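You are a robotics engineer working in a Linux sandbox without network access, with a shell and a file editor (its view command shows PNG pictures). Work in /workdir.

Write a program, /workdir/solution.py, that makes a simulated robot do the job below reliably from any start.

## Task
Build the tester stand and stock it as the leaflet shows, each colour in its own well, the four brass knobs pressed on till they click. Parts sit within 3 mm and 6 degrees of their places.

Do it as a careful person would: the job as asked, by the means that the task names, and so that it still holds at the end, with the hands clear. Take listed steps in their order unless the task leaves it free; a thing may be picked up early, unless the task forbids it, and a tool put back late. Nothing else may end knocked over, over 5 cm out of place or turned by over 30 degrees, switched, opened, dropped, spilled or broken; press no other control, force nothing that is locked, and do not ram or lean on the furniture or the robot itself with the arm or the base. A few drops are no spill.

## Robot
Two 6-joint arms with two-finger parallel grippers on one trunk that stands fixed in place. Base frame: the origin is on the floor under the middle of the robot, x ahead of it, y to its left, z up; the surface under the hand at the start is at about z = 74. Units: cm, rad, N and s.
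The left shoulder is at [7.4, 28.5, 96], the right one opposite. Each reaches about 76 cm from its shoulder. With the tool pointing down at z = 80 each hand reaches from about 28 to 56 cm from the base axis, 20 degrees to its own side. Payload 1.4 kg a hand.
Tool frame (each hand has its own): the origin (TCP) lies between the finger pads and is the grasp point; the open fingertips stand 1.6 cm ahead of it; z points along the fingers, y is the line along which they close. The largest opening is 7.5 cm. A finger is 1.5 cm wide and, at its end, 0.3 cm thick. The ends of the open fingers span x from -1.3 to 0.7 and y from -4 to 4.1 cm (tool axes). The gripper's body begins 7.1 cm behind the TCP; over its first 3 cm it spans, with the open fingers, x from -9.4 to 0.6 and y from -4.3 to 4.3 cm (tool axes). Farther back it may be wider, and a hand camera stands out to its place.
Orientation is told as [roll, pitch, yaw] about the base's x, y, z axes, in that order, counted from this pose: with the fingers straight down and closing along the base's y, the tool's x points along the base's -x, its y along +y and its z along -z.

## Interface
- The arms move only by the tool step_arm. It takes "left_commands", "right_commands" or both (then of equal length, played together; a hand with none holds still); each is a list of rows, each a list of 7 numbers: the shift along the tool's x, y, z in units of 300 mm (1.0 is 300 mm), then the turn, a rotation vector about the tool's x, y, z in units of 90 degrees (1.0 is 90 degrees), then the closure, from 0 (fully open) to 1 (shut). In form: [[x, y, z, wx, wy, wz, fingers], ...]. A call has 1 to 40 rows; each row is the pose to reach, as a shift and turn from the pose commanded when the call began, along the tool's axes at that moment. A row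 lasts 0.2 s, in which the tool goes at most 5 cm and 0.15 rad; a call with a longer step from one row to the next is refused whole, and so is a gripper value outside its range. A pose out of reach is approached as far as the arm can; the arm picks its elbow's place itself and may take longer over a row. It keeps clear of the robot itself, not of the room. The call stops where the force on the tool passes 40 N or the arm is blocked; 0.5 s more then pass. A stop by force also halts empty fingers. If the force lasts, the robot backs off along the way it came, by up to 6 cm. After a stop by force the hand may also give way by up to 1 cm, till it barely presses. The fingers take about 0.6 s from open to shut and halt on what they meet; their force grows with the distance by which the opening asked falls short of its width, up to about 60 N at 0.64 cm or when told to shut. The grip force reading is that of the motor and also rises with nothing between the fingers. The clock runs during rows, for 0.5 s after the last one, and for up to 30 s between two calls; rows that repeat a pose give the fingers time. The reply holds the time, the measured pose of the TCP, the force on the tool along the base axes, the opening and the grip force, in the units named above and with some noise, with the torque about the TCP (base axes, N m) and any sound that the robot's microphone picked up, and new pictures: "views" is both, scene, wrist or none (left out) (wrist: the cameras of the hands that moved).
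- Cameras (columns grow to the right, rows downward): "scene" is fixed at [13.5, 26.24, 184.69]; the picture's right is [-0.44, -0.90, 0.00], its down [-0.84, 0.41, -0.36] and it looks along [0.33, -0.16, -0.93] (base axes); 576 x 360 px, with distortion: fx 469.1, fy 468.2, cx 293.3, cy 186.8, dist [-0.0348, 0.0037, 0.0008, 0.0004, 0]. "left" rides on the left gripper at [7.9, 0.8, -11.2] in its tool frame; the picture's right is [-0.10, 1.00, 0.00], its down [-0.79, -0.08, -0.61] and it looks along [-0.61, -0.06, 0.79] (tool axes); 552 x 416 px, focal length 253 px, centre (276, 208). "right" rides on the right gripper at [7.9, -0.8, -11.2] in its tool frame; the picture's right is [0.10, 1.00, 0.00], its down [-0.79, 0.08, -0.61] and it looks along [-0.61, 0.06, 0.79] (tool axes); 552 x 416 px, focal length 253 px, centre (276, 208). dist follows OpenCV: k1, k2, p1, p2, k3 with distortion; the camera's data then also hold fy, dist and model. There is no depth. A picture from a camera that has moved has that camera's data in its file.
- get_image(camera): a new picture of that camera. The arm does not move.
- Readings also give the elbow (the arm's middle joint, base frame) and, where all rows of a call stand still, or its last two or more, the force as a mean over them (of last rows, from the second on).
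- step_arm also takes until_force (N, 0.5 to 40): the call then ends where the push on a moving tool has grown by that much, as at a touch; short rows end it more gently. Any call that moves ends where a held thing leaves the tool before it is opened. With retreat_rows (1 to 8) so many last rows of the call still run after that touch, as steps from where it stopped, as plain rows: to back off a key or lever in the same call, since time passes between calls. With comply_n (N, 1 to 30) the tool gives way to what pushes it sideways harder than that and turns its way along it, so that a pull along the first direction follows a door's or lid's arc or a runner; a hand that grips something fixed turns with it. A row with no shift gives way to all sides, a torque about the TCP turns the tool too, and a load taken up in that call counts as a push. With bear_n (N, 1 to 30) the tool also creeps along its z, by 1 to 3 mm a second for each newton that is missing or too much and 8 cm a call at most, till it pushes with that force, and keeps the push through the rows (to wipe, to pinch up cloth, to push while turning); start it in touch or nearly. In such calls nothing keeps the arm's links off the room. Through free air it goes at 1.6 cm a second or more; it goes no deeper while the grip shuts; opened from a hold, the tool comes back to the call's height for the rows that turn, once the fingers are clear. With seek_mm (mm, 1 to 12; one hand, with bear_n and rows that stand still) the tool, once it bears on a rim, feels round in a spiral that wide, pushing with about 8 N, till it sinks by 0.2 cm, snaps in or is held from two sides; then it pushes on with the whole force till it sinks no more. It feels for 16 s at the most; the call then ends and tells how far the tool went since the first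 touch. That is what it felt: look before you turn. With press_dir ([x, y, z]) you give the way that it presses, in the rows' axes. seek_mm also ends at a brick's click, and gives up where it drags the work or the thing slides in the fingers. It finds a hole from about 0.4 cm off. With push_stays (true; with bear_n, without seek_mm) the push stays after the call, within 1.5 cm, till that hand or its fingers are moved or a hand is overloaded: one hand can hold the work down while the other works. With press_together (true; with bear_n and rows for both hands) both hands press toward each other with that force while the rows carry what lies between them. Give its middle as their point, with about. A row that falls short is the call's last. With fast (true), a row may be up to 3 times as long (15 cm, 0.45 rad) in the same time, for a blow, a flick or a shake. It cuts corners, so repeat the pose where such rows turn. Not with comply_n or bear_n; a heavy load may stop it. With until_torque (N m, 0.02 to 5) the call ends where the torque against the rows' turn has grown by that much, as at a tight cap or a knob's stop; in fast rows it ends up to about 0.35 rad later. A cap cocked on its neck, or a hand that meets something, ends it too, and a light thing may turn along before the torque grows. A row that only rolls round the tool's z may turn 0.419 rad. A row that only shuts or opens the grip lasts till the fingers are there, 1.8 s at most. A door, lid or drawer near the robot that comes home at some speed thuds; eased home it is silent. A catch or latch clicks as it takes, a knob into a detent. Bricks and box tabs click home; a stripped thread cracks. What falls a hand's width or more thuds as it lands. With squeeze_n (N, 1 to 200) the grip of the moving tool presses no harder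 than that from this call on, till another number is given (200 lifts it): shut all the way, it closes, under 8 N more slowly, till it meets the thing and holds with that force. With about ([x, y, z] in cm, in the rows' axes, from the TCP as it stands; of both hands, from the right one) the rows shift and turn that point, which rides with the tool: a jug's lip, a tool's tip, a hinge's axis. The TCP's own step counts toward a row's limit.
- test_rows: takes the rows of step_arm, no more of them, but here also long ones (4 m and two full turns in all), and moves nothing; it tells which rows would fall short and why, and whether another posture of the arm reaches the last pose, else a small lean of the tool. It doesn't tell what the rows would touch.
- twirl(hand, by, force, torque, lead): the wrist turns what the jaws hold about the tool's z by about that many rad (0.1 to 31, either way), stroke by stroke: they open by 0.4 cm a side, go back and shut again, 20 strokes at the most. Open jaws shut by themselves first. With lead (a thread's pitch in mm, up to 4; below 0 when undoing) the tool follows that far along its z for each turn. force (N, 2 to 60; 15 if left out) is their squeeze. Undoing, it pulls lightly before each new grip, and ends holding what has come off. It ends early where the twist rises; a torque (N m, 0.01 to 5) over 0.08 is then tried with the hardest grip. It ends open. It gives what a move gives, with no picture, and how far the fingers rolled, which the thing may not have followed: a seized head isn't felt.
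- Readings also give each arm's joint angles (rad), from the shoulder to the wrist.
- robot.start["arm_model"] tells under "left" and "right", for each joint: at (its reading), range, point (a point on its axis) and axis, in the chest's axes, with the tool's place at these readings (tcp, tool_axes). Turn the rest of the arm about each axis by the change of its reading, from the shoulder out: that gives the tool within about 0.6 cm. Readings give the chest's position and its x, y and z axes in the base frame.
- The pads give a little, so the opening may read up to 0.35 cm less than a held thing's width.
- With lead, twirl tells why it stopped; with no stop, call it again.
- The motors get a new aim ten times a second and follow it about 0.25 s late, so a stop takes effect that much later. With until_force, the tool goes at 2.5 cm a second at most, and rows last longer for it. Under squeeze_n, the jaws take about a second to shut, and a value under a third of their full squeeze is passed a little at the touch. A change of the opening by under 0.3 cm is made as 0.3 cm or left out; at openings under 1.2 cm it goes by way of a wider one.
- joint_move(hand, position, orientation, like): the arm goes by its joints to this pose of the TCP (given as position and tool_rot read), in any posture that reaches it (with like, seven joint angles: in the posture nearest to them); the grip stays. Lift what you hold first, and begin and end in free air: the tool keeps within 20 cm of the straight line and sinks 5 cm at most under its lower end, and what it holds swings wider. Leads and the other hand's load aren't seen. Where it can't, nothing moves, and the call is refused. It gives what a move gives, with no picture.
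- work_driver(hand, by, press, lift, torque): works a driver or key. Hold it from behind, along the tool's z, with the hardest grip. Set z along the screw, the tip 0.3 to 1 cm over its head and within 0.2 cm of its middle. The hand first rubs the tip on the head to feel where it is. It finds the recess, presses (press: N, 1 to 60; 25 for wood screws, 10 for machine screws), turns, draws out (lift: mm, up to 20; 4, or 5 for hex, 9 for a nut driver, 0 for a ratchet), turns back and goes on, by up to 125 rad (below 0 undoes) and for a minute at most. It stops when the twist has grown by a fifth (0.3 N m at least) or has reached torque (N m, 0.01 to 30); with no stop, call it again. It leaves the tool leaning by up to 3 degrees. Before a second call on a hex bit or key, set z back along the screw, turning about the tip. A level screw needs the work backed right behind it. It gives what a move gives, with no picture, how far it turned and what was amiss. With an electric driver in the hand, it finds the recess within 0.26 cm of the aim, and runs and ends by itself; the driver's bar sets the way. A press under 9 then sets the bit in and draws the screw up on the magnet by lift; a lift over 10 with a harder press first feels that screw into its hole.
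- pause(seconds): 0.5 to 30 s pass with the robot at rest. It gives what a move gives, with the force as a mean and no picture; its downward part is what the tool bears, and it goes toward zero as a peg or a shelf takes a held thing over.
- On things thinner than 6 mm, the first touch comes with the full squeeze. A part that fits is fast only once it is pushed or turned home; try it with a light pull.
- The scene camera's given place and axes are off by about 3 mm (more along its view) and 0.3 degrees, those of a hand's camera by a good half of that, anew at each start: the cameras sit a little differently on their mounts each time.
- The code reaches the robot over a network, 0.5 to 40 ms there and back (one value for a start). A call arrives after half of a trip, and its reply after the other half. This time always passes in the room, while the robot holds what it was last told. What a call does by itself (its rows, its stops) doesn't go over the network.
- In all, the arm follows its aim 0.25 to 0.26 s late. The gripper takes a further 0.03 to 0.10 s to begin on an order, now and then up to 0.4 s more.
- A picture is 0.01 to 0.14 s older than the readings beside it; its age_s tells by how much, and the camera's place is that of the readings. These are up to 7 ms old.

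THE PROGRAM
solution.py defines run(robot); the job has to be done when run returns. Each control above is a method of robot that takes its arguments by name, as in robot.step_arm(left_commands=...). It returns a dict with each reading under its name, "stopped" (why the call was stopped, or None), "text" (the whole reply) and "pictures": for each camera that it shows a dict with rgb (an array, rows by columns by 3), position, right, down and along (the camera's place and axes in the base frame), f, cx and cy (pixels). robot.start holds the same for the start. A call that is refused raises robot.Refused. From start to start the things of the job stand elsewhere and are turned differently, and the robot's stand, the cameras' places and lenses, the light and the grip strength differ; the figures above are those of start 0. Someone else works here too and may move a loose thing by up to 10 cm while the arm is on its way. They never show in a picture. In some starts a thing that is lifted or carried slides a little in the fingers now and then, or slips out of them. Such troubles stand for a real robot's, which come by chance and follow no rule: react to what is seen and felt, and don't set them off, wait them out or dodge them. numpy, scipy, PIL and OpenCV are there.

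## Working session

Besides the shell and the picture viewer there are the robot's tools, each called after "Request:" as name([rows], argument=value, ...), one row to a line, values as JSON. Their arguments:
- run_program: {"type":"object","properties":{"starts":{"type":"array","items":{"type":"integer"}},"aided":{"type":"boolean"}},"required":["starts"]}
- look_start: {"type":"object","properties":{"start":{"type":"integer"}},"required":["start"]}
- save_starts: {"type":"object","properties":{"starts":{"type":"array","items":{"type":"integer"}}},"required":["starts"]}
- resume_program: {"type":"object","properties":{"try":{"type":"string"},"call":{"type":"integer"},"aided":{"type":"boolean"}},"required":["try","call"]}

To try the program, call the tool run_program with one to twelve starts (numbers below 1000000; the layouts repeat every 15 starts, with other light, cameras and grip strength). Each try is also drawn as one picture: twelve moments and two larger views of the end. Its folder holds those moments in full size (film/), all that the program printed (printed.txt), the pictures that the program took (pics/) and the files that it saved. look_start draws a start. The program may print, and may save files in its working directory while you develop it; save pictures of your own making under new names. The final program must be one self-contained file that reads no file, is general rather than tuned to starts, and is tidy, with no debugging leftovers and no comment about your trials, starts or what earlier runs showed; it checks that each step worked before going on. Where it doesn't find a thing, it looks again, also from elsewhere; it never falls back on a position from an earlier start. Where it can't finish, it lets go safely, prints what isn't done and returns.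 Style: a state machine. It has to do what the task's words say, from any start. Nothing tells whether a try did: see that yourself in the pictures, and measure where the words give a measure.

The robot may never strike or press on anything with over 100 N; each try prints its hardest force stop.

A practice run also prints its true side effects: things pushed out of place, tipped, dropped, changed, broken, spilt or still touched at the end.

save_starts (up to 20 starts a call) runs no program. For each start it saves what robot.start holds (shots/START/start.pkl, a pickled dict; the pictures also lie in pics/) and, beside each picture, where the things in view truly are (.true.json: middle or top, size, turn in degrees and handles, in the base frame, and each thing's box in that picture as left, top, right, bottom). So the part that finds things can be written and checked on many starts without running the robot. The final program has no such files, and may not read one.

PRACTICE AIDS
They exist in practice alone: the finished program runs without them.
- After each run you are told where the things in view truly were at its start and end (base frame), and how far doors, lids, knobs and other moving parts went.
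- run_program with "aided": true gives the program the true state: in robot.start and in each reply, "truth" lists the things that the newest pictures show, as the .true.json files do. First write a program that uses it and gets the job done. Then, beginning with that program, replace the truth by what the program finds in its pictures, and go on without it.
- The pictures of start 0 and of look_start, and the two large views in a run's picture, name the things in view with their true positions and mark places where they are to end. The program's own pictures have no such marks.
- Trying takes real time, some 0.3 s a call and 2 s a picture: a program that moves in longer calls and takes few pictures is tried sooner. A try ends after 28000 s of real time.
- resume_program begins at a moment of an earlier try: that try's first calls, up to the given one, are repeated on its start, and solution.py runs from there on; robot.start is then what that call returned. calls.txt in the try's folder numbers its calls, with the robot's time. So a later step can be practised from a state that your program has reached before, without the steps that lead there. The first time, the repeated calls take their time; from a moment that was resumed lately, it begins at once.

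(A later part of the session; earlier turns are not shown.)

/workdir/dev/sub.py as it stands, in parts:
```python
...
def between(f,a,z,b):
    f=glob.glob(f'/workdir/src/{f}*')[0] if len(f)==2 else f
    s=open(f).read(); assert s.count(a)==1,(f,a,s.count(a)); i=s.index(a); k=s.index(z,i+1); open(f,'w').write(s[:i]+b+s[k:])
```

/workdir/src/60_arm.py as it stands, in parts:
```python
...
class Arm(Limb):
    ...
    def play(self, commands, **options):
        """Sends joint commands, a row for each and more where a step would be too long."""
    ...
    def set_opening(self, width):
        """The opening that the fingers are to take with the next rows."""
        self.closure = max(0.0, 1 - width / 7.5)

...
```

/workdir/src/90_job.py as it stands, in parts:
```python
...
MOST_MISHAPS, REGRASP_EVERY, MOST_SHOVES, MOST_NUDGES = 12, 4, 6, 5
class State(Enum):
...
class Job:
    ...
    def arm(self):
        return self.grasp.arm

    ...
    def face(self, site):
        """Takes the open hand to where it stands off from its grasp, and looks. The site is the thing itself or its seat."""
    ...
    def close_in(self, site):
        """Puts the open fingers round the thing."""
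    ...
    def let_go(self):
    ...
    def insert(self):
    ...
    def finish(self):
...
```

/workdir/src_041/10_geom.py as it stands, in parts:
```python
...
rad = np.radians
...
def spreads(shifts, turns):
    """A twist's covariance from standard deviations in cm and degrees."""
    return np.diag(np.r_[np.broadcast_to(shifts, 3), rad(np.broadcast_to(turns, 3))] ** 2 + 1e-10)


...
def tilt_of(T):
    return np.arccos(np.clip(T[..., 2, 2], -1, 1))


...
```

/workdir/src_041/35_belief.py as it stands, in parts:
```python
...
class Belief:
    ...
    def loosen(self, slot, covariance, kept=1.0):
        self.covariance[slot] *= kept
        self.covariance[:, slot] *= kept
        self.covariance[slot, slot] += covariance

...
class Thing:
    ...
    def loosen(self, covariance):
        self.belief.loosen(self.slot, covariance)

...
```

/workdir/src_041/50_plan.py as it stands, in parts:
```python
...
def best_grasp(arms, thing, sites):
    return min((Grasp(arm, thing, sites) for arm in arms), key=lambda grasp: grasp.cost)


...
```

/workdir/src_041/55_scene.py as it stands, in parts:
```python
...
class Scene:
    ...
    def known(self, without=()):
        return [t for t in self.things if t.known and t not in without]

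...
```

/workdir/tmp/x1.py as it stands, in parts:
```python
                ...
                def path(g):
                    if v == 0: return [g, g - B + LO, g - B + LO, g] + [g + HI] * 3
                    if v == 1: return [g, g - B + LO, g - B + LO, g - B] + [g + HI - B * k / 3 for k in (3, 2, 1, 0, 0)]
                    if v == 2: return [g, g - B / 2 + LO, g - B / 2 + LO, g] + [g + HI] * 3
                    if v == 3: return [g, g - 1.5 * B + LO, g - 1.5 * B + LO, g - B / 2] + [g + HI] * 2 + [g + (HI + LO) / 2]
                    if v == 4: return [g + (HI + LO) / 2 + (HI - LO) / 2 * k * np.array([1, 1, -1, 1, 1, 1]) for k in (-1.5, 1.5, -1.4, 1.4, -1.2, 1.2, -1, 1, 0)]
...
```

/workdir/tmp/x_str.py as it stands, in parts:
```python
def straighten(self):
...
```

```bash
cd /workdir; cat src/60_arm.py
```

```text
# ---------------------------------------------------------------- moving the arms

HAND_MIDDLE = (-3.0, 0.0, -10.0)
DOWNWARD, LONGEST_LEAD, MOST_STRAY = np.eye(6)[1], 11.2, 0.4
HAND_CORNERS = [(8.9, 0, -12.3), (0, 2, -1), (0, -2, -1), (-8, 3, -8), (-8, -3, -8)]
TRUNK = Shape(boxes=[(-20, -70, 0, 15.5, 70, 86)], rods=[(x, y, 6.0, 80, 100) for x, y, _ in SHOULDER.values()])


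class Trouble(Exception):
    """Something did not go as it should."""


class NoWay(Trouble):
    """A move was given up before it began."""


class Arm(Limb):
    """A soft arm: a joint only moves while its command leads it by enough to overcome its friction."""

    STIFFNESS = np.array([80.0, 80.0, 80.0, 10.0, 10.0, 10.0])
    FRICTION = np.array([4.3, 1.7, 12, 8.6, 10.5, 10.6]) / 1000
    FRICTION_PER_CM = np.array([0, 0.48, 0, 0.8, 0.6, 0]) / 1000
    SMALLEST_STEP = np.array([2.5, 4, 4, 3, 3, 3]) / 1000
    RUN_UP = np.array([7, 8, 8, 14, 14, 12]) / 1000
    HEADING = np.array([1, 1, -1, -1, 1, 1])

    def __init__(self, body, side):
        super().__init__(body.belief, side)
        self.body, self.drift, self.shunned = body, np.zeros(6), []
        self.command = self.load = self.white = None
        self.closure, self.synced = 0.0, False

    @property
    def other(self):
        return self.body.right if self.side == "left" else self.body.left

    def spheres(self, q, width, load):
        """Centres (a row for each set of joints) and radii of spheres that cover arm, hand and load."""
        own = hand_spheres(width)
        if load and self.load:
            points = apply(self.load.place, self.load.shape.edges[::4, :3])
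            own = np.vstack([own, np.c_[points, np.full(len(points), 0.1)]])
        centres = np.concatenate([apply(self.pose_at(q), own[:, :3]), apply(self.stand, link_spheres(self.side, q + self.offsets))], -2)
        return centres, np.r_[own[:, 3], np.full(5, LINK_RADIUS)]

    def clearance(self, q, things, width=None, load=True, cap=3.0, other_at=None):
        """The least gap, at each set of joints, to the table, the things and the other arm at the joints given for it."""
        centres, radii = self.spheres(q, self.width if width is None else width, load)
        gaps = clearance(centres, radii, [t for t in things if t is not self.load], cap)
        gaps = np.minimum(gaps, (centres[..., 2] - radii).min(1) - TABLE)
        corners = apply(forward(self.side, q), HAND_CORNERS)
        gaps = np.minimum(gaps, TRUNK.distance(corners.reshape(-1, 3)).reshape(len(q), -1).min(1) - 2.6)
        return gaps if other_at is None else np.minimum(gaps, self.gap_to_other(q, other_at))

    def gap_to_other(self, q, other_at):
        """The room, at each set of joints, beyond what the robot keeps between its arms; it keeps more round the wrists and links."""
        (mine, radii), (theirs, sizes) = self.spheres(q, self.width, True), self.other.spheres(other_at, self.other.width, True)
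        a, b = ((r > 0.9) | (np.arange(len(r)) % 5 == 0) for r in (radii, sizes))
        return (norm(mine[:, a, None] - theirs[b], axis=-1) - 1.5 * (radii[a, None] + sizes[b])).min((1, 2)) - 3.0

    def rows(self, commands):
        back = inv(forward(self.side, self.command))
        scale = np.repeat([30, np.pi / 2], 3)
        return [[*map(float, untwist(back @ forward(self.side, q)) / scale), self.closure] for q in commands]

    def play(self, commands, **options):
        """Sends joint commands, a row for each and more where a step would be too long."""
        rows = [self.command]
        for q in commands:
            q = within_reach(q)
            step = untwist(inv(forward(self.side, rows[-1])) @ forward(self.side, q))
            parts = int(max(norm(step[:3]) / 4.3, norm(step[3:]) / 0.13)) + 1
            rows += list(np.linspace(rows[-1], q, parts + 1)[1:])
        for first in range(1, len(rows), 40):
            chunk = rows[first:first + 40]
            reply = self.body.call("step_arm", **{f"{self.side}_commands": self.rows(chunk)}, **options)
            self.command = chunk[-1]
            if reply["stopped"] or "out of reach" in reply["text"]:
                self.body.lose_commands()
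                raise Trouble(f"the {self.side} arm {reply['stopped'] or 'fell short'}")
            if self.load and not self.holds(self.load):
                raise Trouble(f"the {self.load.name} has slipped out")

    def sync(self):
        """Sets the command anew, in free air, so that it is known exactly."""
        command = within_reach(self.command_for(self.q), 0.03)
        T = forward(self.side, command)
        angles = Rotation.from_matrix(T[:3, :3] @ TOOL_DOWN).as_euler("xyz")
        with suppress(NoWay):
            reply = self.body.call("joint_move", hand=self.side, position=T[:3, 3].tolist(), orientation=angles.tolist())
            self.command, self.synced = command, True
            if reply["stopped"]:
                self.body.lose_commands()

    def lead_against(self, q, force, point, torque=(0, 0, 0)):
        """The lead with which the joints exert a force at a point, and a torque in N cm."""
        return np.r_[force, torque] @ self.jacobian(q, point) / 100 / self.STIFFNESS

    def command_for(self, q, heading=0):
        """The command that brings the joints to q when they come with the signs of heading; for zero, that keeps them there."""
        pose = self.pose_at(q)
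        levers = np.abs(self.jacobian(q, apply(pose, HAND_MIDDLE))[2])
        command = q + self.drift + np.sign(heading) * (self.FRICTION + self.FRICTION_PER_CM * levers)
        if self.load:
            command += self.lead_against(q, self.load.grip.weight * UP, apply(pose @ self.load.place, self.load.shape.middle))
        return command

    def lever(self, point):
        """How far a point on the tool sinks for a radian of the shoulder."""
        return -self.jacobian(self.q, point)[2, 1]

    def past_play(self, q, heading):
        """The readings that stand for q once the gears have taken up their play with the signs of heading."""
        return q + self.lag * np.abs(heading) + self.PLAY * heading

    def follow(self, path, rest=2):
        """Takes the joints through a path; those with next to nothing to do stay where they are."""
        path = np.vstack([self.q, path])
        idle = np.abs(path - self.q).max(0) < self.SMALLEST_STEP
        path[:, idle] = self.q[idle]
        commands = [self.command_for(q, q - before) for before, q in zip(path, path[1:])]
        self.via = [q for q in path[1:-1] if norm(q - path[-1]) > 0.05]
        self.play(commands + commands[-1:] * rest)

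    def approach(self, goal):
        """Backs off the joints that have to move, toward the robot, and brings them in from there; learns from what they miss."""
        moving = goal != self.q
        heading = self.HEADING * moving
        run_up, goal = self.RUN_UP * heading, self.past_play(goal, heading)
        self.via = [goal - 2 * run_up]
        self.play([self.command_for(goal - run_up, -heading)] * 2
                  + [self.command_for(goal - share * run_up, heading) for share in (1, 0.5, 0, 0, 0)])
        if norm((self.pose_at(goal) - self.pose)[:3, 3]) > 0.9:
            raise Trouble(f"something is in the way of the {self.side} hand")
        self.drift += 0.25 * moving * np.clip(goal - self.q, -self.RUN_UP, self.RUN_UP)
        self.drift = np.clip(self.drift, -self.RUN_UP, self.RUN_UP)

    def straight(self, pose, pace=0.6, rest=2):
        """Moves the tool along a straight line, by pace cm a row."""
        start = self.pose
        step = untwist(inv(start) @ pose)
        count = int(max(norm(step[:3]), 25 * norm(step[3:])) / pace) + 1
        path = self.joints_for(np.array([start @ twist(step * share) for share in np.arange(1, count + 1) / count]))
        if joint_room(path).min() < -0.1:
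            raise NoWay(f"the {self.side} arm can't reach")
        change = path[-1] - self.q
        self.follow(self.past_play(path, np.sign(change) * (np.abs(change) >= self.SMALLEST_STEP)), rest)

    def withdraw(self, distance):
        """Backs the hand away, as nearly along its way out as the arm reaches."""
        inward = (SHOULDER[self.side] - self.pose[:3, 3]) * (1, 1, 0)
        ways = [way_out(self.pose) + share * inward / norm(inward) for share in (0, 0.2, 0.4, 0.7)] + [UP]
        poses = frame(p=distance * np.array(ways)) @ self.pose
        self.straight(poses[np.minimum(joint_room(self.joints_for(poses)), 0).argmax()], pace=0.9)

    def travel(self, goal, things):
        if not self.synced:
            self.sync()
        stops = route(self, goal, things)
        path = []
        for start, end in zip(stops, stops[1:]):
            count = int(sweep(self, start, end) / 2.6 + 2.5)
            shares = np.arange(1, count + 1) / count
            path += list(start + np.outer(shares - 0.6 * np.sin(2 * np.pi * shares) / (2 * np.pi), end - start))
        self.follow(path, rest=3)

    def nearest(self, rider, goal, leeway, free):
        """The joints that bring a frame riding on the tool nearest to the goal when only the free ones move, and the miss in leeways."""
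        q = self.q.copy()
        for _ in range(3):
            T = self.pose_at(q) @ rider
            miss = untwist(inv(T) @ goal) / leeway
            J = block_diag(T[:3, :3].T, T[:3, :3].T) @ self.jacobian(q, T[:3, 3]) / leeway[:, None]
            q[free] += np.linalg.pinv(J[:, free]) @ miss
        return q, norm(miss)

    def miss(self, rider, goal, leeway, hover):
        """How far the rider is off the goal; from a hover, how far it would be once the shoulder alone had lowered it."""
        height = (self.pose @ rider - goal)[2, 3]
        if hover and not 0.35 * hover < height < 1.8 * hover:
            return np.inf
        return self.nearest(rider, goal, leeway, [1] if hover else [])[1]

    def aim(self, rider, goal, leeway, hover=0.0):
        """Works at the miss until it is small, with no more joints than need be, since each comes to rest a little at random."""
        for attempt in range(10):
            if self.miss(rider, goal, leeway, hover) < 1 + 0.06 * attempt:
                break
            for free in ([0, 4, 5], [3], [0, 3, 4, 5], [1, 2, 3], [0, 1, 2, 3, 4, 5]):
                q, miss = self.nearest(rider, goal, leeway, sorted({*free, 1}) if hover else free)
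                if miss < 0.7:
                    break
            if hover:
                q[1] -= hover / self.lever(goal[:3, 3])
                if 1 not in free and abs(q[1] - self.q[1]) * self.lever(goal[:3, 3]) < 0.4 * hover:
                    q[1] = self.q[1]
            self.approach(q)

    def bear(self, goal, force, point, rows=2):
        """Heads for the goal, and presses down with a force at a point on the tool once there."""
        heading = np.where(np.abs(goal - self.q) < self.SMALLEST_STEP, 0, goal - self.q)
        command = self.command_for(goal, heading) + self.lead_against(goal, -force * UP, point)
        self.play([(self.command + command) / 2] + [command] * (rows - 1))

    def push(self, goal, force, point):
        """Presses down hard. Where that takes too long a lead, the push leans toward the line from the wrist, where the arm is stiffer."""
        stiff = point - apply(self.stand, linkage(self.side, goal + self.offsets)[1][3])
        for share in np.linspace(0, 1, 11):
            lead = self.lead_against(goal, -force * (UP + share * stiff * (1, 1, 0) / stiff[2]), point)
            command = self.command_for(goal, lead) + lead
            if norm((self.pose_at(command) - self.pose)[:3, 3]) < LONGEST_LEAD:
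                break
        self.play([command] * 2)

    def wiggle(self, goal, force, point, sideways, arm_length):
        """Eases off, then presses down lightly while a sideways force goes round and a twist goes to and fro."""
        command = self.command_for(goal, DOWNWARD) + self.lead_against(goal, -force * UP, point)
        leads = [sideways * self.lead_against(goal, (np.cos(a), np.sin(a), 0), point, arm_length * np.sin(0.75 * a) * UP)
                 for a in np.arange(16) * np.pi / 4]
        self.play([self.command_for(goal, -DOWNWARD)] * 2 + [command + lead for lead in leads] + [command] * 2)

    def sink(self, landing, depth):
        """Lowers the load to the landing and on into its seat, wiggling it where it stalls. Returns how deep it went.

        A hand that strays meanwhile is brought back, which also rights a load that has caught in its seat and turned in the fingers.
        """
        def offset():
            return ((self.pose - top) @ self.load.place)[:3, 3]

        def gone():
            return -offset()[2]

        top, stalls = self.pose_at(landing), 0
        point = (top @ self.load.place)[:3, 3]
        self.follow([(self.q + landing) / 2, landing + DOWNWARD * 0.2 / self.lever(point)], rest=0)
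        for _ in range(16):
            before = gone()
            if before > depth + 0.3 or stalls > (0 if before > depth - min(0.3, 0.4 * depth) else 5 if before > 0.1 else 3):
                break
            goal = self.joints_for(shift(z=-before - (0.05 if stalls else 0.15 if before < 0.1 else 0.45)) @ top)
            if stalls:
                self.wiggle(goal, 1.5, point, 1.0 + 0.8 * stalls, 3 + 0.6 * self.load.shape.high[:2].max())
            else:
                self.bear(goal, 2.0, point)
            if norm(offset()[:2]) > MOST_STRAY:
                self.drag(np.array([shift(z=-gone()) @ top] * 5))
            stalls = 0 if gone() - before > (0.15 if stalls else 0.06) else stalls + 1
        return gone()

    def set_down(self):
        """Lowers the load until something bears it."""
        for _ in range(60):
            before, point = self.pose[2, 3], (self.pose @ self.load.place)[:3, 3]
            self.bear(self.joints_for(shift(z=-0.6) @ self.pose), 1.0, point, rows=3)
            if before - self.pose[2, 3] < 0.1:
                break

    def drag(self, poses):
        """Takes the tool through poses against friction, adding to each joint's lead what it falls short."""
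        extra, most = np.zeros(6), np.array([7, 7, 5, 3, 3, 1.5]) / self.STIFFNESS
        for goal in self.joints_for(poses):
            command = self.command_for(goal, goal - self.q) + extra
            self.play([(self.command + command) / 2, command, command])
            extra = np.clip(extra + 0.6 * (goal - self.q), -most, most)

    def rest(self, rows=1, **options):
        """Takes the strain off the joints."""
        self.play([self.command_for(self.q)] * rows, **options)

    def set_opening(self, width):
        """The opening that the fingers are to take with the next rows."""
        self.closure = max(0.0, 1 - width / 7.5)

    def holds(self, thing):
        return self.closure == 1 and abs(self.width - thing.grip.size) < 0.28

    def shut(self, squeeze):
        self.closure = 1.0
        self.rest(6, squeeze_n=squeeze)


class Body:
    """Both arms and the line to the robot."""

    def __init__(self, robot, belief):
        self.robot, self.belief, self.clicked = robot, belief, False
        self.left, self.right = self.arms = Arm(self, "left"), Arm(self, "right")
        self.read(robot.start)
        self.lose_commands()

    def lose_commands(self):
        """At the start and after a stop, all that is known of either arm's command is that it is near the reading."""
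        for arm in self.arms:
            arm.command, arm.synced = arm.q, False

    def read(self, reply):
        for arm in self.arms:
            arm.read(reply)
        self.clicked |= any(sound in str(reply.get("heard")) for sound in ("snap", "click"))
        return reply

    def call(self, control, **arguments):
        try:
            return self.read(getattr(self.robot, control)(**arguments))
        except self.robot.Refused as refusal:
            raise NoWay(f"{control} was refused: {refusal}") from None

    def picture(self, data, arm):
        picture = Picture(data, arm, arm.white)
        picture.block_fingers(arm.other, 5)
        centres, radii = arm.other.spheres(arm.other.q, arm.other.width, False)
        picture.block_spheres(centres[radii > 0.9], radii[radii > 0.9] + 0.6)
        arm.white = picture.white
        return picture

    def pictures(self, *arms):
        reply = self.call("step_arm", views="wrist", **{f"{arm.side}_commands": arm.rows([arm.command]) for arm in arms})
        return [self.picture(reply["pictures"][arm.side], arm) for arm in arms]
```

```bash
cd /workdir; cat > tmp/e45.py <<'EOF'
import sys; sys.path.insert(0,'dev')
from sub import *
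between('90','    def straighten(self):','    def finish(self):','''    def straighten(self):
        """The name board has play in its slot. While it leans, the fingers narrow round it, well short of a grip, and open again."""
        board = self.scene.board
        self.grasp = best_grasp(self.arms, board, [(board.seat.pose, 0, self.scene.known(without=[board]))])
        for nudges in range(MOST_NUDGES + 1 if np.isfinite(self.grasp.cost) else 0):
            board.loosen(spreads(0, (0, 4, 0)))
            self.face(board.seat)
            if tilt_of(board.place) < rad(1.1) or nudges == MOST_NUDGES:
                break
            self.close_in(board.seat)
            for width in (board.grip.size + 0.7, board.grip.opening):
                self.arm.set_opening(width)
                self.arm.play([self.arm.command] * 8)
            self.let_go()
        return State.FINISH

''')
EOF
python3 tmp/e45.py; grep -n "board" src/32_parts.py | head; cat dev/B.py | head -40; python3 dev/build.py final
```

```text
# B.py RUN... : one line per step: time, plan, sinks, troubles
import sys,re,glob,os
for run in [os.path.basename(d) for a in sys.argv[1:] for d in sorted(glob.glob(f'/workdir/runs/{a}'+('*' if 'start' not in a else '')))]:
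    out=[];cur='';aligns=0
    for l in open(f'/workdir/runs/{run}/log.txt'):
        m=re.match(r'== c(\d+) t(\d+) (\w+) (.*?) ?\((\d+)\)(.*)',l)
        if m:
            c,t,st,what,left,tr=m.groups(); state=st
            if st=='PLAN': out.append(cur); cur=f"c{c} {what[:7]}"
            if st in('RECOVER','GIVE_UP'): cur+=f" !c{c}{'' if st=='RECOVER' else ' GIVEUP'} "+re.sub(r'the |TROUBLE |stopped in row \d+ \(\w+ hand\): |; .*| \(the readings.*','',tr.strip())[:60]
        elif ' cost ' in l and 'pitch' in l: w=l.split(); cur+=f" {w[0][0]}{w[2]}/{re.search(r'pitch (\d+)',l)[1]}"+(' shove '+re.sub(r'\s+',' ',l.split('shove')[1].strip()) if 'shove' in l else '')
        elif ' miss ' in l and state=='ALIGN': cur+='.'
        elif 'wiggle' in l: cur+='~'
        elif 'heard' in l and 'snap' not in l: cur+=' <'+l.split('heard:')[1].strip()[:20]+'>'
        elif 'Error' in l: cur+=' '+l.strip()
        elif l.startswith('== end'): cur+=' '+l.strip()
    out.append(cur); print(run,' | '.join(o for o in out if o))
2270 lines
```

```bash
cd /workdir; cat src/57_steps.py; cat dev/endpics.py; cat dev/fin.py
```

```text
# ---------------------------------------------------------------- the steps, and making them possible

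LIFT, EASY_ENOUGH, SHOVE_COST = 1.0, 3.0, 2.0
MAY_STAY_CM, MAY_STAY_TURN = 4.2, rad(26)


class Step:
    """Putting one thing into its seat. With a stopover it may change hands there; an interim step only parks it."""

    def __init__(self, thing, seat, stopover=None, clicks=False, interim=False):
        self.thing, self.seat, self.stopover, self.clicks, self.interim = thing, seat, stopover, clicks, interim

    @property
    def sites(self):
        depth = self.thing.seat.depth if self.thing.seat else 0.0
        return [(self.thing.pose, depth + LIFT), (self.seat.pose, self.seat.depth + LIFT)]

    def error(self):
        """How far the thing is from its seat, in cm and degrees; a round thing may face any way."""
        off = inv(self.seat.pose) @ self.thing.pose
        return norm(off[:3, 3]), np.degrees(tilt_of(off) if self.thing.grip.round else norm(rotvec(off[:3, :3])))

    @property
    def done(self):
        return self.thing.settled and self.thing.seat is self.seat

    def allow_for_drop(self):
        """Takes in that the thing, once let go, may have dropped the rest of the way into its seat."""
        off = inv(self.thing.pose) @ self.seat.pose
        way = np.r_[off[:3, 3], np.cross(UP, off[:3, 2])]
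        self.thing.loosen(np.outer(way, way))

    def seated(self):
        if not (self.thing.known and self.seat.carrier.known):
            return False
        distance, degrees = self.error()
        return distance < 0.35 and degrees < 5.5


def leaflet_steps(scene, testers):
    base, (right, left) = scene.base, scene.panels
    left_slot, right_slot = (Seat(base, shift(SLOT_X, y, BASE_TOP - PANEL_DEPTH), PANEL_DEPTH) for y in SIDE_YS)
    pins = [Seat(panel, shift(x, 0, z + SHELF_TOP), PIN - SHELF_TOP) for x, z in PINS[::-1] for panel in (left, right)]
    wells = [Seat(shelf, shift(x, y, SHELF_TOP - WELL_DEPTH), WELL_DEPTH)
             for shelf, x in ((scene.upper, UPPER_WELL_X), (scene.lower, 0)) for y in WELL_YS]
    holes = [Seat(base, shift(FRONT_ROW_X, y, BASE_TOP - PEG), PEG) for y in HOLDER_YS]
    return [Step(right, right_slot, stopover=left_slot), Step(left, left_slot),
            Step(scene.lower, ShelfSeat(base, scene.panels, PINS[0], 0)),
            Step(scene.upper, ShelfSeat(base, scene.panels, PINS[1], UPPER_HOLE_X)),
            *(Step(knob, pin, clicks=True) for knob, pin in zip(scene.knobs, pins)),
            Step(scene.board, Seat(scene.upper, shift(BOARD_SLOT_X, 0, SHELF_TOP - BOARD_DEPTH), BOARD_DEPTH)),
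            *map(Step, testers, wells), *map(Step, scene.holders, holes),
            Step(scene.jar, Seat(base, shift(FRONT_ROW_X, JAR_Y, BASE_TOP - JAR_DEPTH), JAR_DEPTH))]


def grasp_for(arms, scene, step):
    return best_grasp(arms, step.thing, [(*site, scene.known(without=[step.thing])) for site in step.sites])


def righting_grasp(arms, scene, thing):
    """A grasp of a fallen thing that lets it be stood up; failing that, any grasp."""
    site = shift(z=-0.55) @ thing.pose, LIFT, scene.known(without=[thing])
    best = min((Grasp(arm, thing, [site, (flat(*arm.middle[:2]), LIFT, [])]) for arm in arms), key=lambda grasp: grasp.cost)
    return best if best.cost < 8 else best_grasp(arms, thing, [site])


def resting_place(arm, scene, origin):
    """The handiest seat for the load, where it came from or on a free spot, and the cost of working there.

    A fallen thing that can't be stood up in this grasp is laid down again where a better grasp has room.
    """
    thing, grip, things, fallen = arm.load, arm.load.grip, scene.known(without=[arm.load]), on_its_side(origin.pose)
    postures = [np.eye(4)] * grip.stands + [thing.shape.lying] * int(fallen)
    seats = [origin] + [Seat(None, pose) for posture in postures for pose in scene.free_spots(thing, arm.side, posture)]
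    poses = np.array([seat.pose for seat in seats])
    costs = awkwardness(arm, poses @ inv(thing.place), origin.depth + LIFT, grip, things)
    extra = norm((poses - thing.pose)[:, :2, 3], axis=1) / 10 + [5 * bool(seat.depth) for seat in seats]
    if fallen:
        better = grip.fallen.poses[grip.fallen.costs.argmin()]
        extra += np.where(on_its_side(poses), 4 + awkwardness(arm, poses @ better, LIFT, grip, things), 0)
    best = np.argmin(costs + extra)
    return seats[best], costs[best]


def astray(thing, poses, share=1.0):
    """Whether the thing would be too far from where it was found to be left there."""
    off = inv(thing.home) @ poses
    return (norm(off[..., :2, 3], axis=-1) > share * MAY_STAY_CM) | (np.abs(yaw_of(off)) > share * MAY_STAY_TURN)


def slide(start, end, shares):
    """Poses on the table between two others."""
    shares = np.asarray(shares)[..., None]
    turn = wrap(yaw_of(end) - yaw_of(start))
    return frame(rot_z(yaw_of(start) + shares[..., 0] * turn), start[..., :3, 3] * (1 - shares) + end[..., :3, 3] * shares)


class Shove:
    """Sliding something over the table to a new pose."""

    def __init__(self, arms, scene, thing, pose):
        self.thing, self.pose = thing, pose
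        sites = [(thing.pose, 0.4, scene.known(without=[thing])), (pose, 0.4, scene.known(without=scene.group(thing)))]
        self.grasp = best_grasp(arms, thing, sites)


def crowding(scene, poses):
    """A cost for the base at each pose: the finished stand would be in the way of a hand that has yet to pull the rack."""
    rack = scene.rack
    if len(scene.group(rack)) == 1 and not astray(rack, rack.pose):
        return np.zeros(len(poses))
    hold = rack.pose @ tool_pose((-2, np.mean(POCKET_YS), RACK_TOP), 0, rad(42))
    pulls = (0, 0 if rack.shoved else -3)
    centres = apply(inv(poses), np.vstack([apply(shift(x) @ hold, BODY_SPHERES[:, :3]) for x in pulls]))
    gaps = STAND.distance(centres.reshape(-1, 3)).reshape(len(poses), len(pulls), -1) - BODY_SPHERES[:, 3]
    return 3 * np.clip(1 - gaps.min((1, 2)) / 2.0, 0, 2)


def shove_choices(arms, scene, thing):
    """Poses to which a thing on the table might be slid, the present one first, and the cost of each."""
    if thing.grip is None or thing.grip.round:
        return thing.pose[None], np.zeros(1)
    dx, dy, turn = grid((0, 2, -2, -3.8, -6.5, -10), (0, -1.5, 1.5, -3.5, 3.5, 6.5), (0, -6, 6, -14, 14, -24, 24, -38, 38))
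    poses = flat(thing.pose[0, 3] + dx, thing.pose[1, 3] + dy, yaw_of(thing.pose) + rad(turn))
    room = np.minimum(*(scene.room_around(thing, slide(thing.pose, poses, np.full(len(poses), share))) for share in (0.5, 1)))
    costs = SHOVE_COST + np.hypot(dx, dy) / 8 + np.abs(turn) / (20 if thing is scene.base else 50)
    if thing in (scene.base, scene.rack):
        costs += (4 if thing is scene.base else 1.5) * SHOVE_COST * astray(thing, poses)
    if thing is scene.base:
        costs += crowding(scene, poses)
    holds, others = thing.grip.poses, scene.known(without=[thing])
    costs += np.min([awkwardness(arm, thing.pose @ holds, 0.4, thing.grip, others)
                     + awkwardness(arm, poses[:, None] @ holds, 0.4, thing.grip) for arm in arms], (0, 2))
    costs[0] = 0
    free = (room >= min(1.5, room[0])) & np.isfinite(costs)
    return poses[free], costs[free]


def helpful_shove(arms, scene, step, present_cost):
    """A shove of the part, of what it stands in or of the base that makes the step worth the while; or None."""
    def cost_with(places):
        before = [root.place for root in roots]
        for root, place in zip(roots, places):
            root.place = place
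        cost = grasp_for(arms, scene, step).cost
        for root, place in zip(roots, before):
            root.place = place
        return cost

    grip, ends = step.thing.grip, (step.thing.root, step.seat.carrier.root)
    roots = list(dict.fromkeys(ends))
    choices = [shove_choices(arms, scene, root) for root in roots]
    holds = grip.spins[::4, None] @ grip.poses
    tables = [[price[:, None] + sum(awkwardness(arm, (poses @ inv(root.pose) @ pose)[:, None, None] @ holds, lift, grip).min(1)
                                    for end, (pose, lift) in zip(ends, step.sites) if end is root)
               for root, (poses, price) in zip(roots, choices)] for arm in arms]
    for _ in range(60):
        totals = np.array([grip.costs + sum(table.min(0) for table in own) for own in tables])
        arm, hold = np.unravel_index(totals.argmin(), totals.shape)
        picks = [table[:, hold].argmin() for table in tables[arm]]
        if not totals[arm, hold] < present_cost:
            break
        if not any(picks):
            tables[arm][0][0, hold] = np.inf
            continue
        which = np.flatnonzero(picks)[0]
        shove = Shove(arms, scene, roots[which], choices[which][0][picks[which]])
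        picked = [poses[pick] for (poses, _), pick in zip(choices, picks)]
        if shove.grasp.cost < 6 and cost_with(picked) < min(present_cost - SHOVE_COST, 8):
            return shove
        for own in tables:
            own[which][picks[which]] = np.inf
    return None


def clearing_shove(arms, scene):
    """A shove of the base that makes room for a hand at the rack; or None."""
    poses, costs = shove_choices(arms, scene, scene.base)
    crowded = crowding(scene, poses)
    for i in sorted(np.flatnonzero(crowded < crowded[0] - 1), key=costs.__getitem__)[:20]:
        shove = Shove(arms, scene, scene.base, poses[i])
        if shove.grasp.cost < 6:
            return shove
    return None


def shove_back(arms, scene, thing):
    """The easiest shove that takes a thing back near to where it was found; or None."""
    shoves = [Shove(arms, scene, thing, pose) for pose in slide(thing.pose, thing.home, np.linspace(0.2, 1, 9))
              if not astray(thing, pose, 0.8) and scene.room_around(thing, pose[None])[0] > 0.3]
    return min((shove for shove in shoves if np.isfinite(shove.grasp.cost)), key=lambda shove: shove.grasp.cost, default=None)
import glob,sys,json,numpy as np,cv2
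sys.path.insert(0,'/workdir/dev')
from mont import mont
run=sys.argv[1]; out=[]
for s in sys.argv[2:]:
    F=sorted(glob.glob(f'/workdir/runs/{run}_start{s}/pics/*.png'),key=lambda f:int(f.split('/')[-1].split('_')[0]))
    # the two inspection pictures: last left immediately followed by a lone right whose camera looks forward
    num=lambda f:int(f.split('/')[-1].split('_')[0])
    lone=[f for f in F if sum(num(g)==num(f) for g in F)==1]
    pair=None
    for a,b in zip(lone[:-1],lone[1:]):
        if a.endswith('left.png') and b.endswith('right.png') and num(b)-num(a)<=5:
            j=json.load(open(b[:-4]+'.json'))
            al=j.get('along') or j.get('camera',{}).get('along')
            if al is None or al[0]>0.5: pair=(a,b)
    for f in pair:
        im=cv2.rotate(cv2.imread(f),cv2.ROTATE_180)[130:416,90:470].copy()
        cv2.putText(im,f'{s} '+f.split('/')[-1],(5,15),0,.5,(0,255,255),1); out.append(im)
mont(out,'/workdir/tmp/m.png',1.1,4,rot=False)
# fin.py RUN... : last true offsets (mm at the centre / tilt) of each part from its nominal place (aided runs only)
import pickle,glob,sys,numpy as np,re
NOM={'side panel':[(3,12.5,6.4),(3,-12.5,6.4)],'plain shelf':[(.15,0,6.1)],'slotted shelf':[(5.75,0,10.5)],'name board':[(7.65,0,16.35)],
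 'holder':[(-6.6,y,5.4) for y in(-10,-6,-2,2)],'jar':[(-6.6,9,4.1)],'tester':[(x,y,z) for x,z in((5.03,14.4),(.15,10.0)) for y in (7,0,-7)],'knob':[(x,y,z) for x,z in((.15,7.7),(5.25,12.1)) for y in(12.5,-12.5)]}
for d in sorted(sum([glob.glob(f'/workdir/runs/{a}_*') for a in sys.argv[1:]],[])):
    rec=pickle.load(open(d+'/rec.pkl','rb')); last={}; base=None
    for c in rec:
        T=c['r'].get('truth') or []
        b=[t for t in T if t['name'].endswith('base')]
        if b: base=b[0]
        if not base: continue
        a=np.radians(base['yaw']+90); a=a if np.cos(a)>0 else a+np.pi
        for t in T:
            for k,ps in NOM.items():
                if t['name'].endswith(k):
                    v=np.array(t['centre'])-[*base['centre'][:2],74]; p=np.array([np.cos(a)*v[0]+np.sin(a)*v[1],-np.sin(a)*v[0]+np.cos(a)*v[1],v[2]])
                    e=np.linalg.norm(p-ps,axis=1); i=e.argmin()
                    if e[i]<1.5: last[k,i]=(e[i]*10,t.get('tilt',0))
    print(d[-7:],' | '.join(k[:6]+' '+' '.join(f"{last[k,i][0]:.0f}/{last[k,i][1]}" if (k,i) in last else '-' for i in range(len(ps))) for k,ps in NOM.items()))
```

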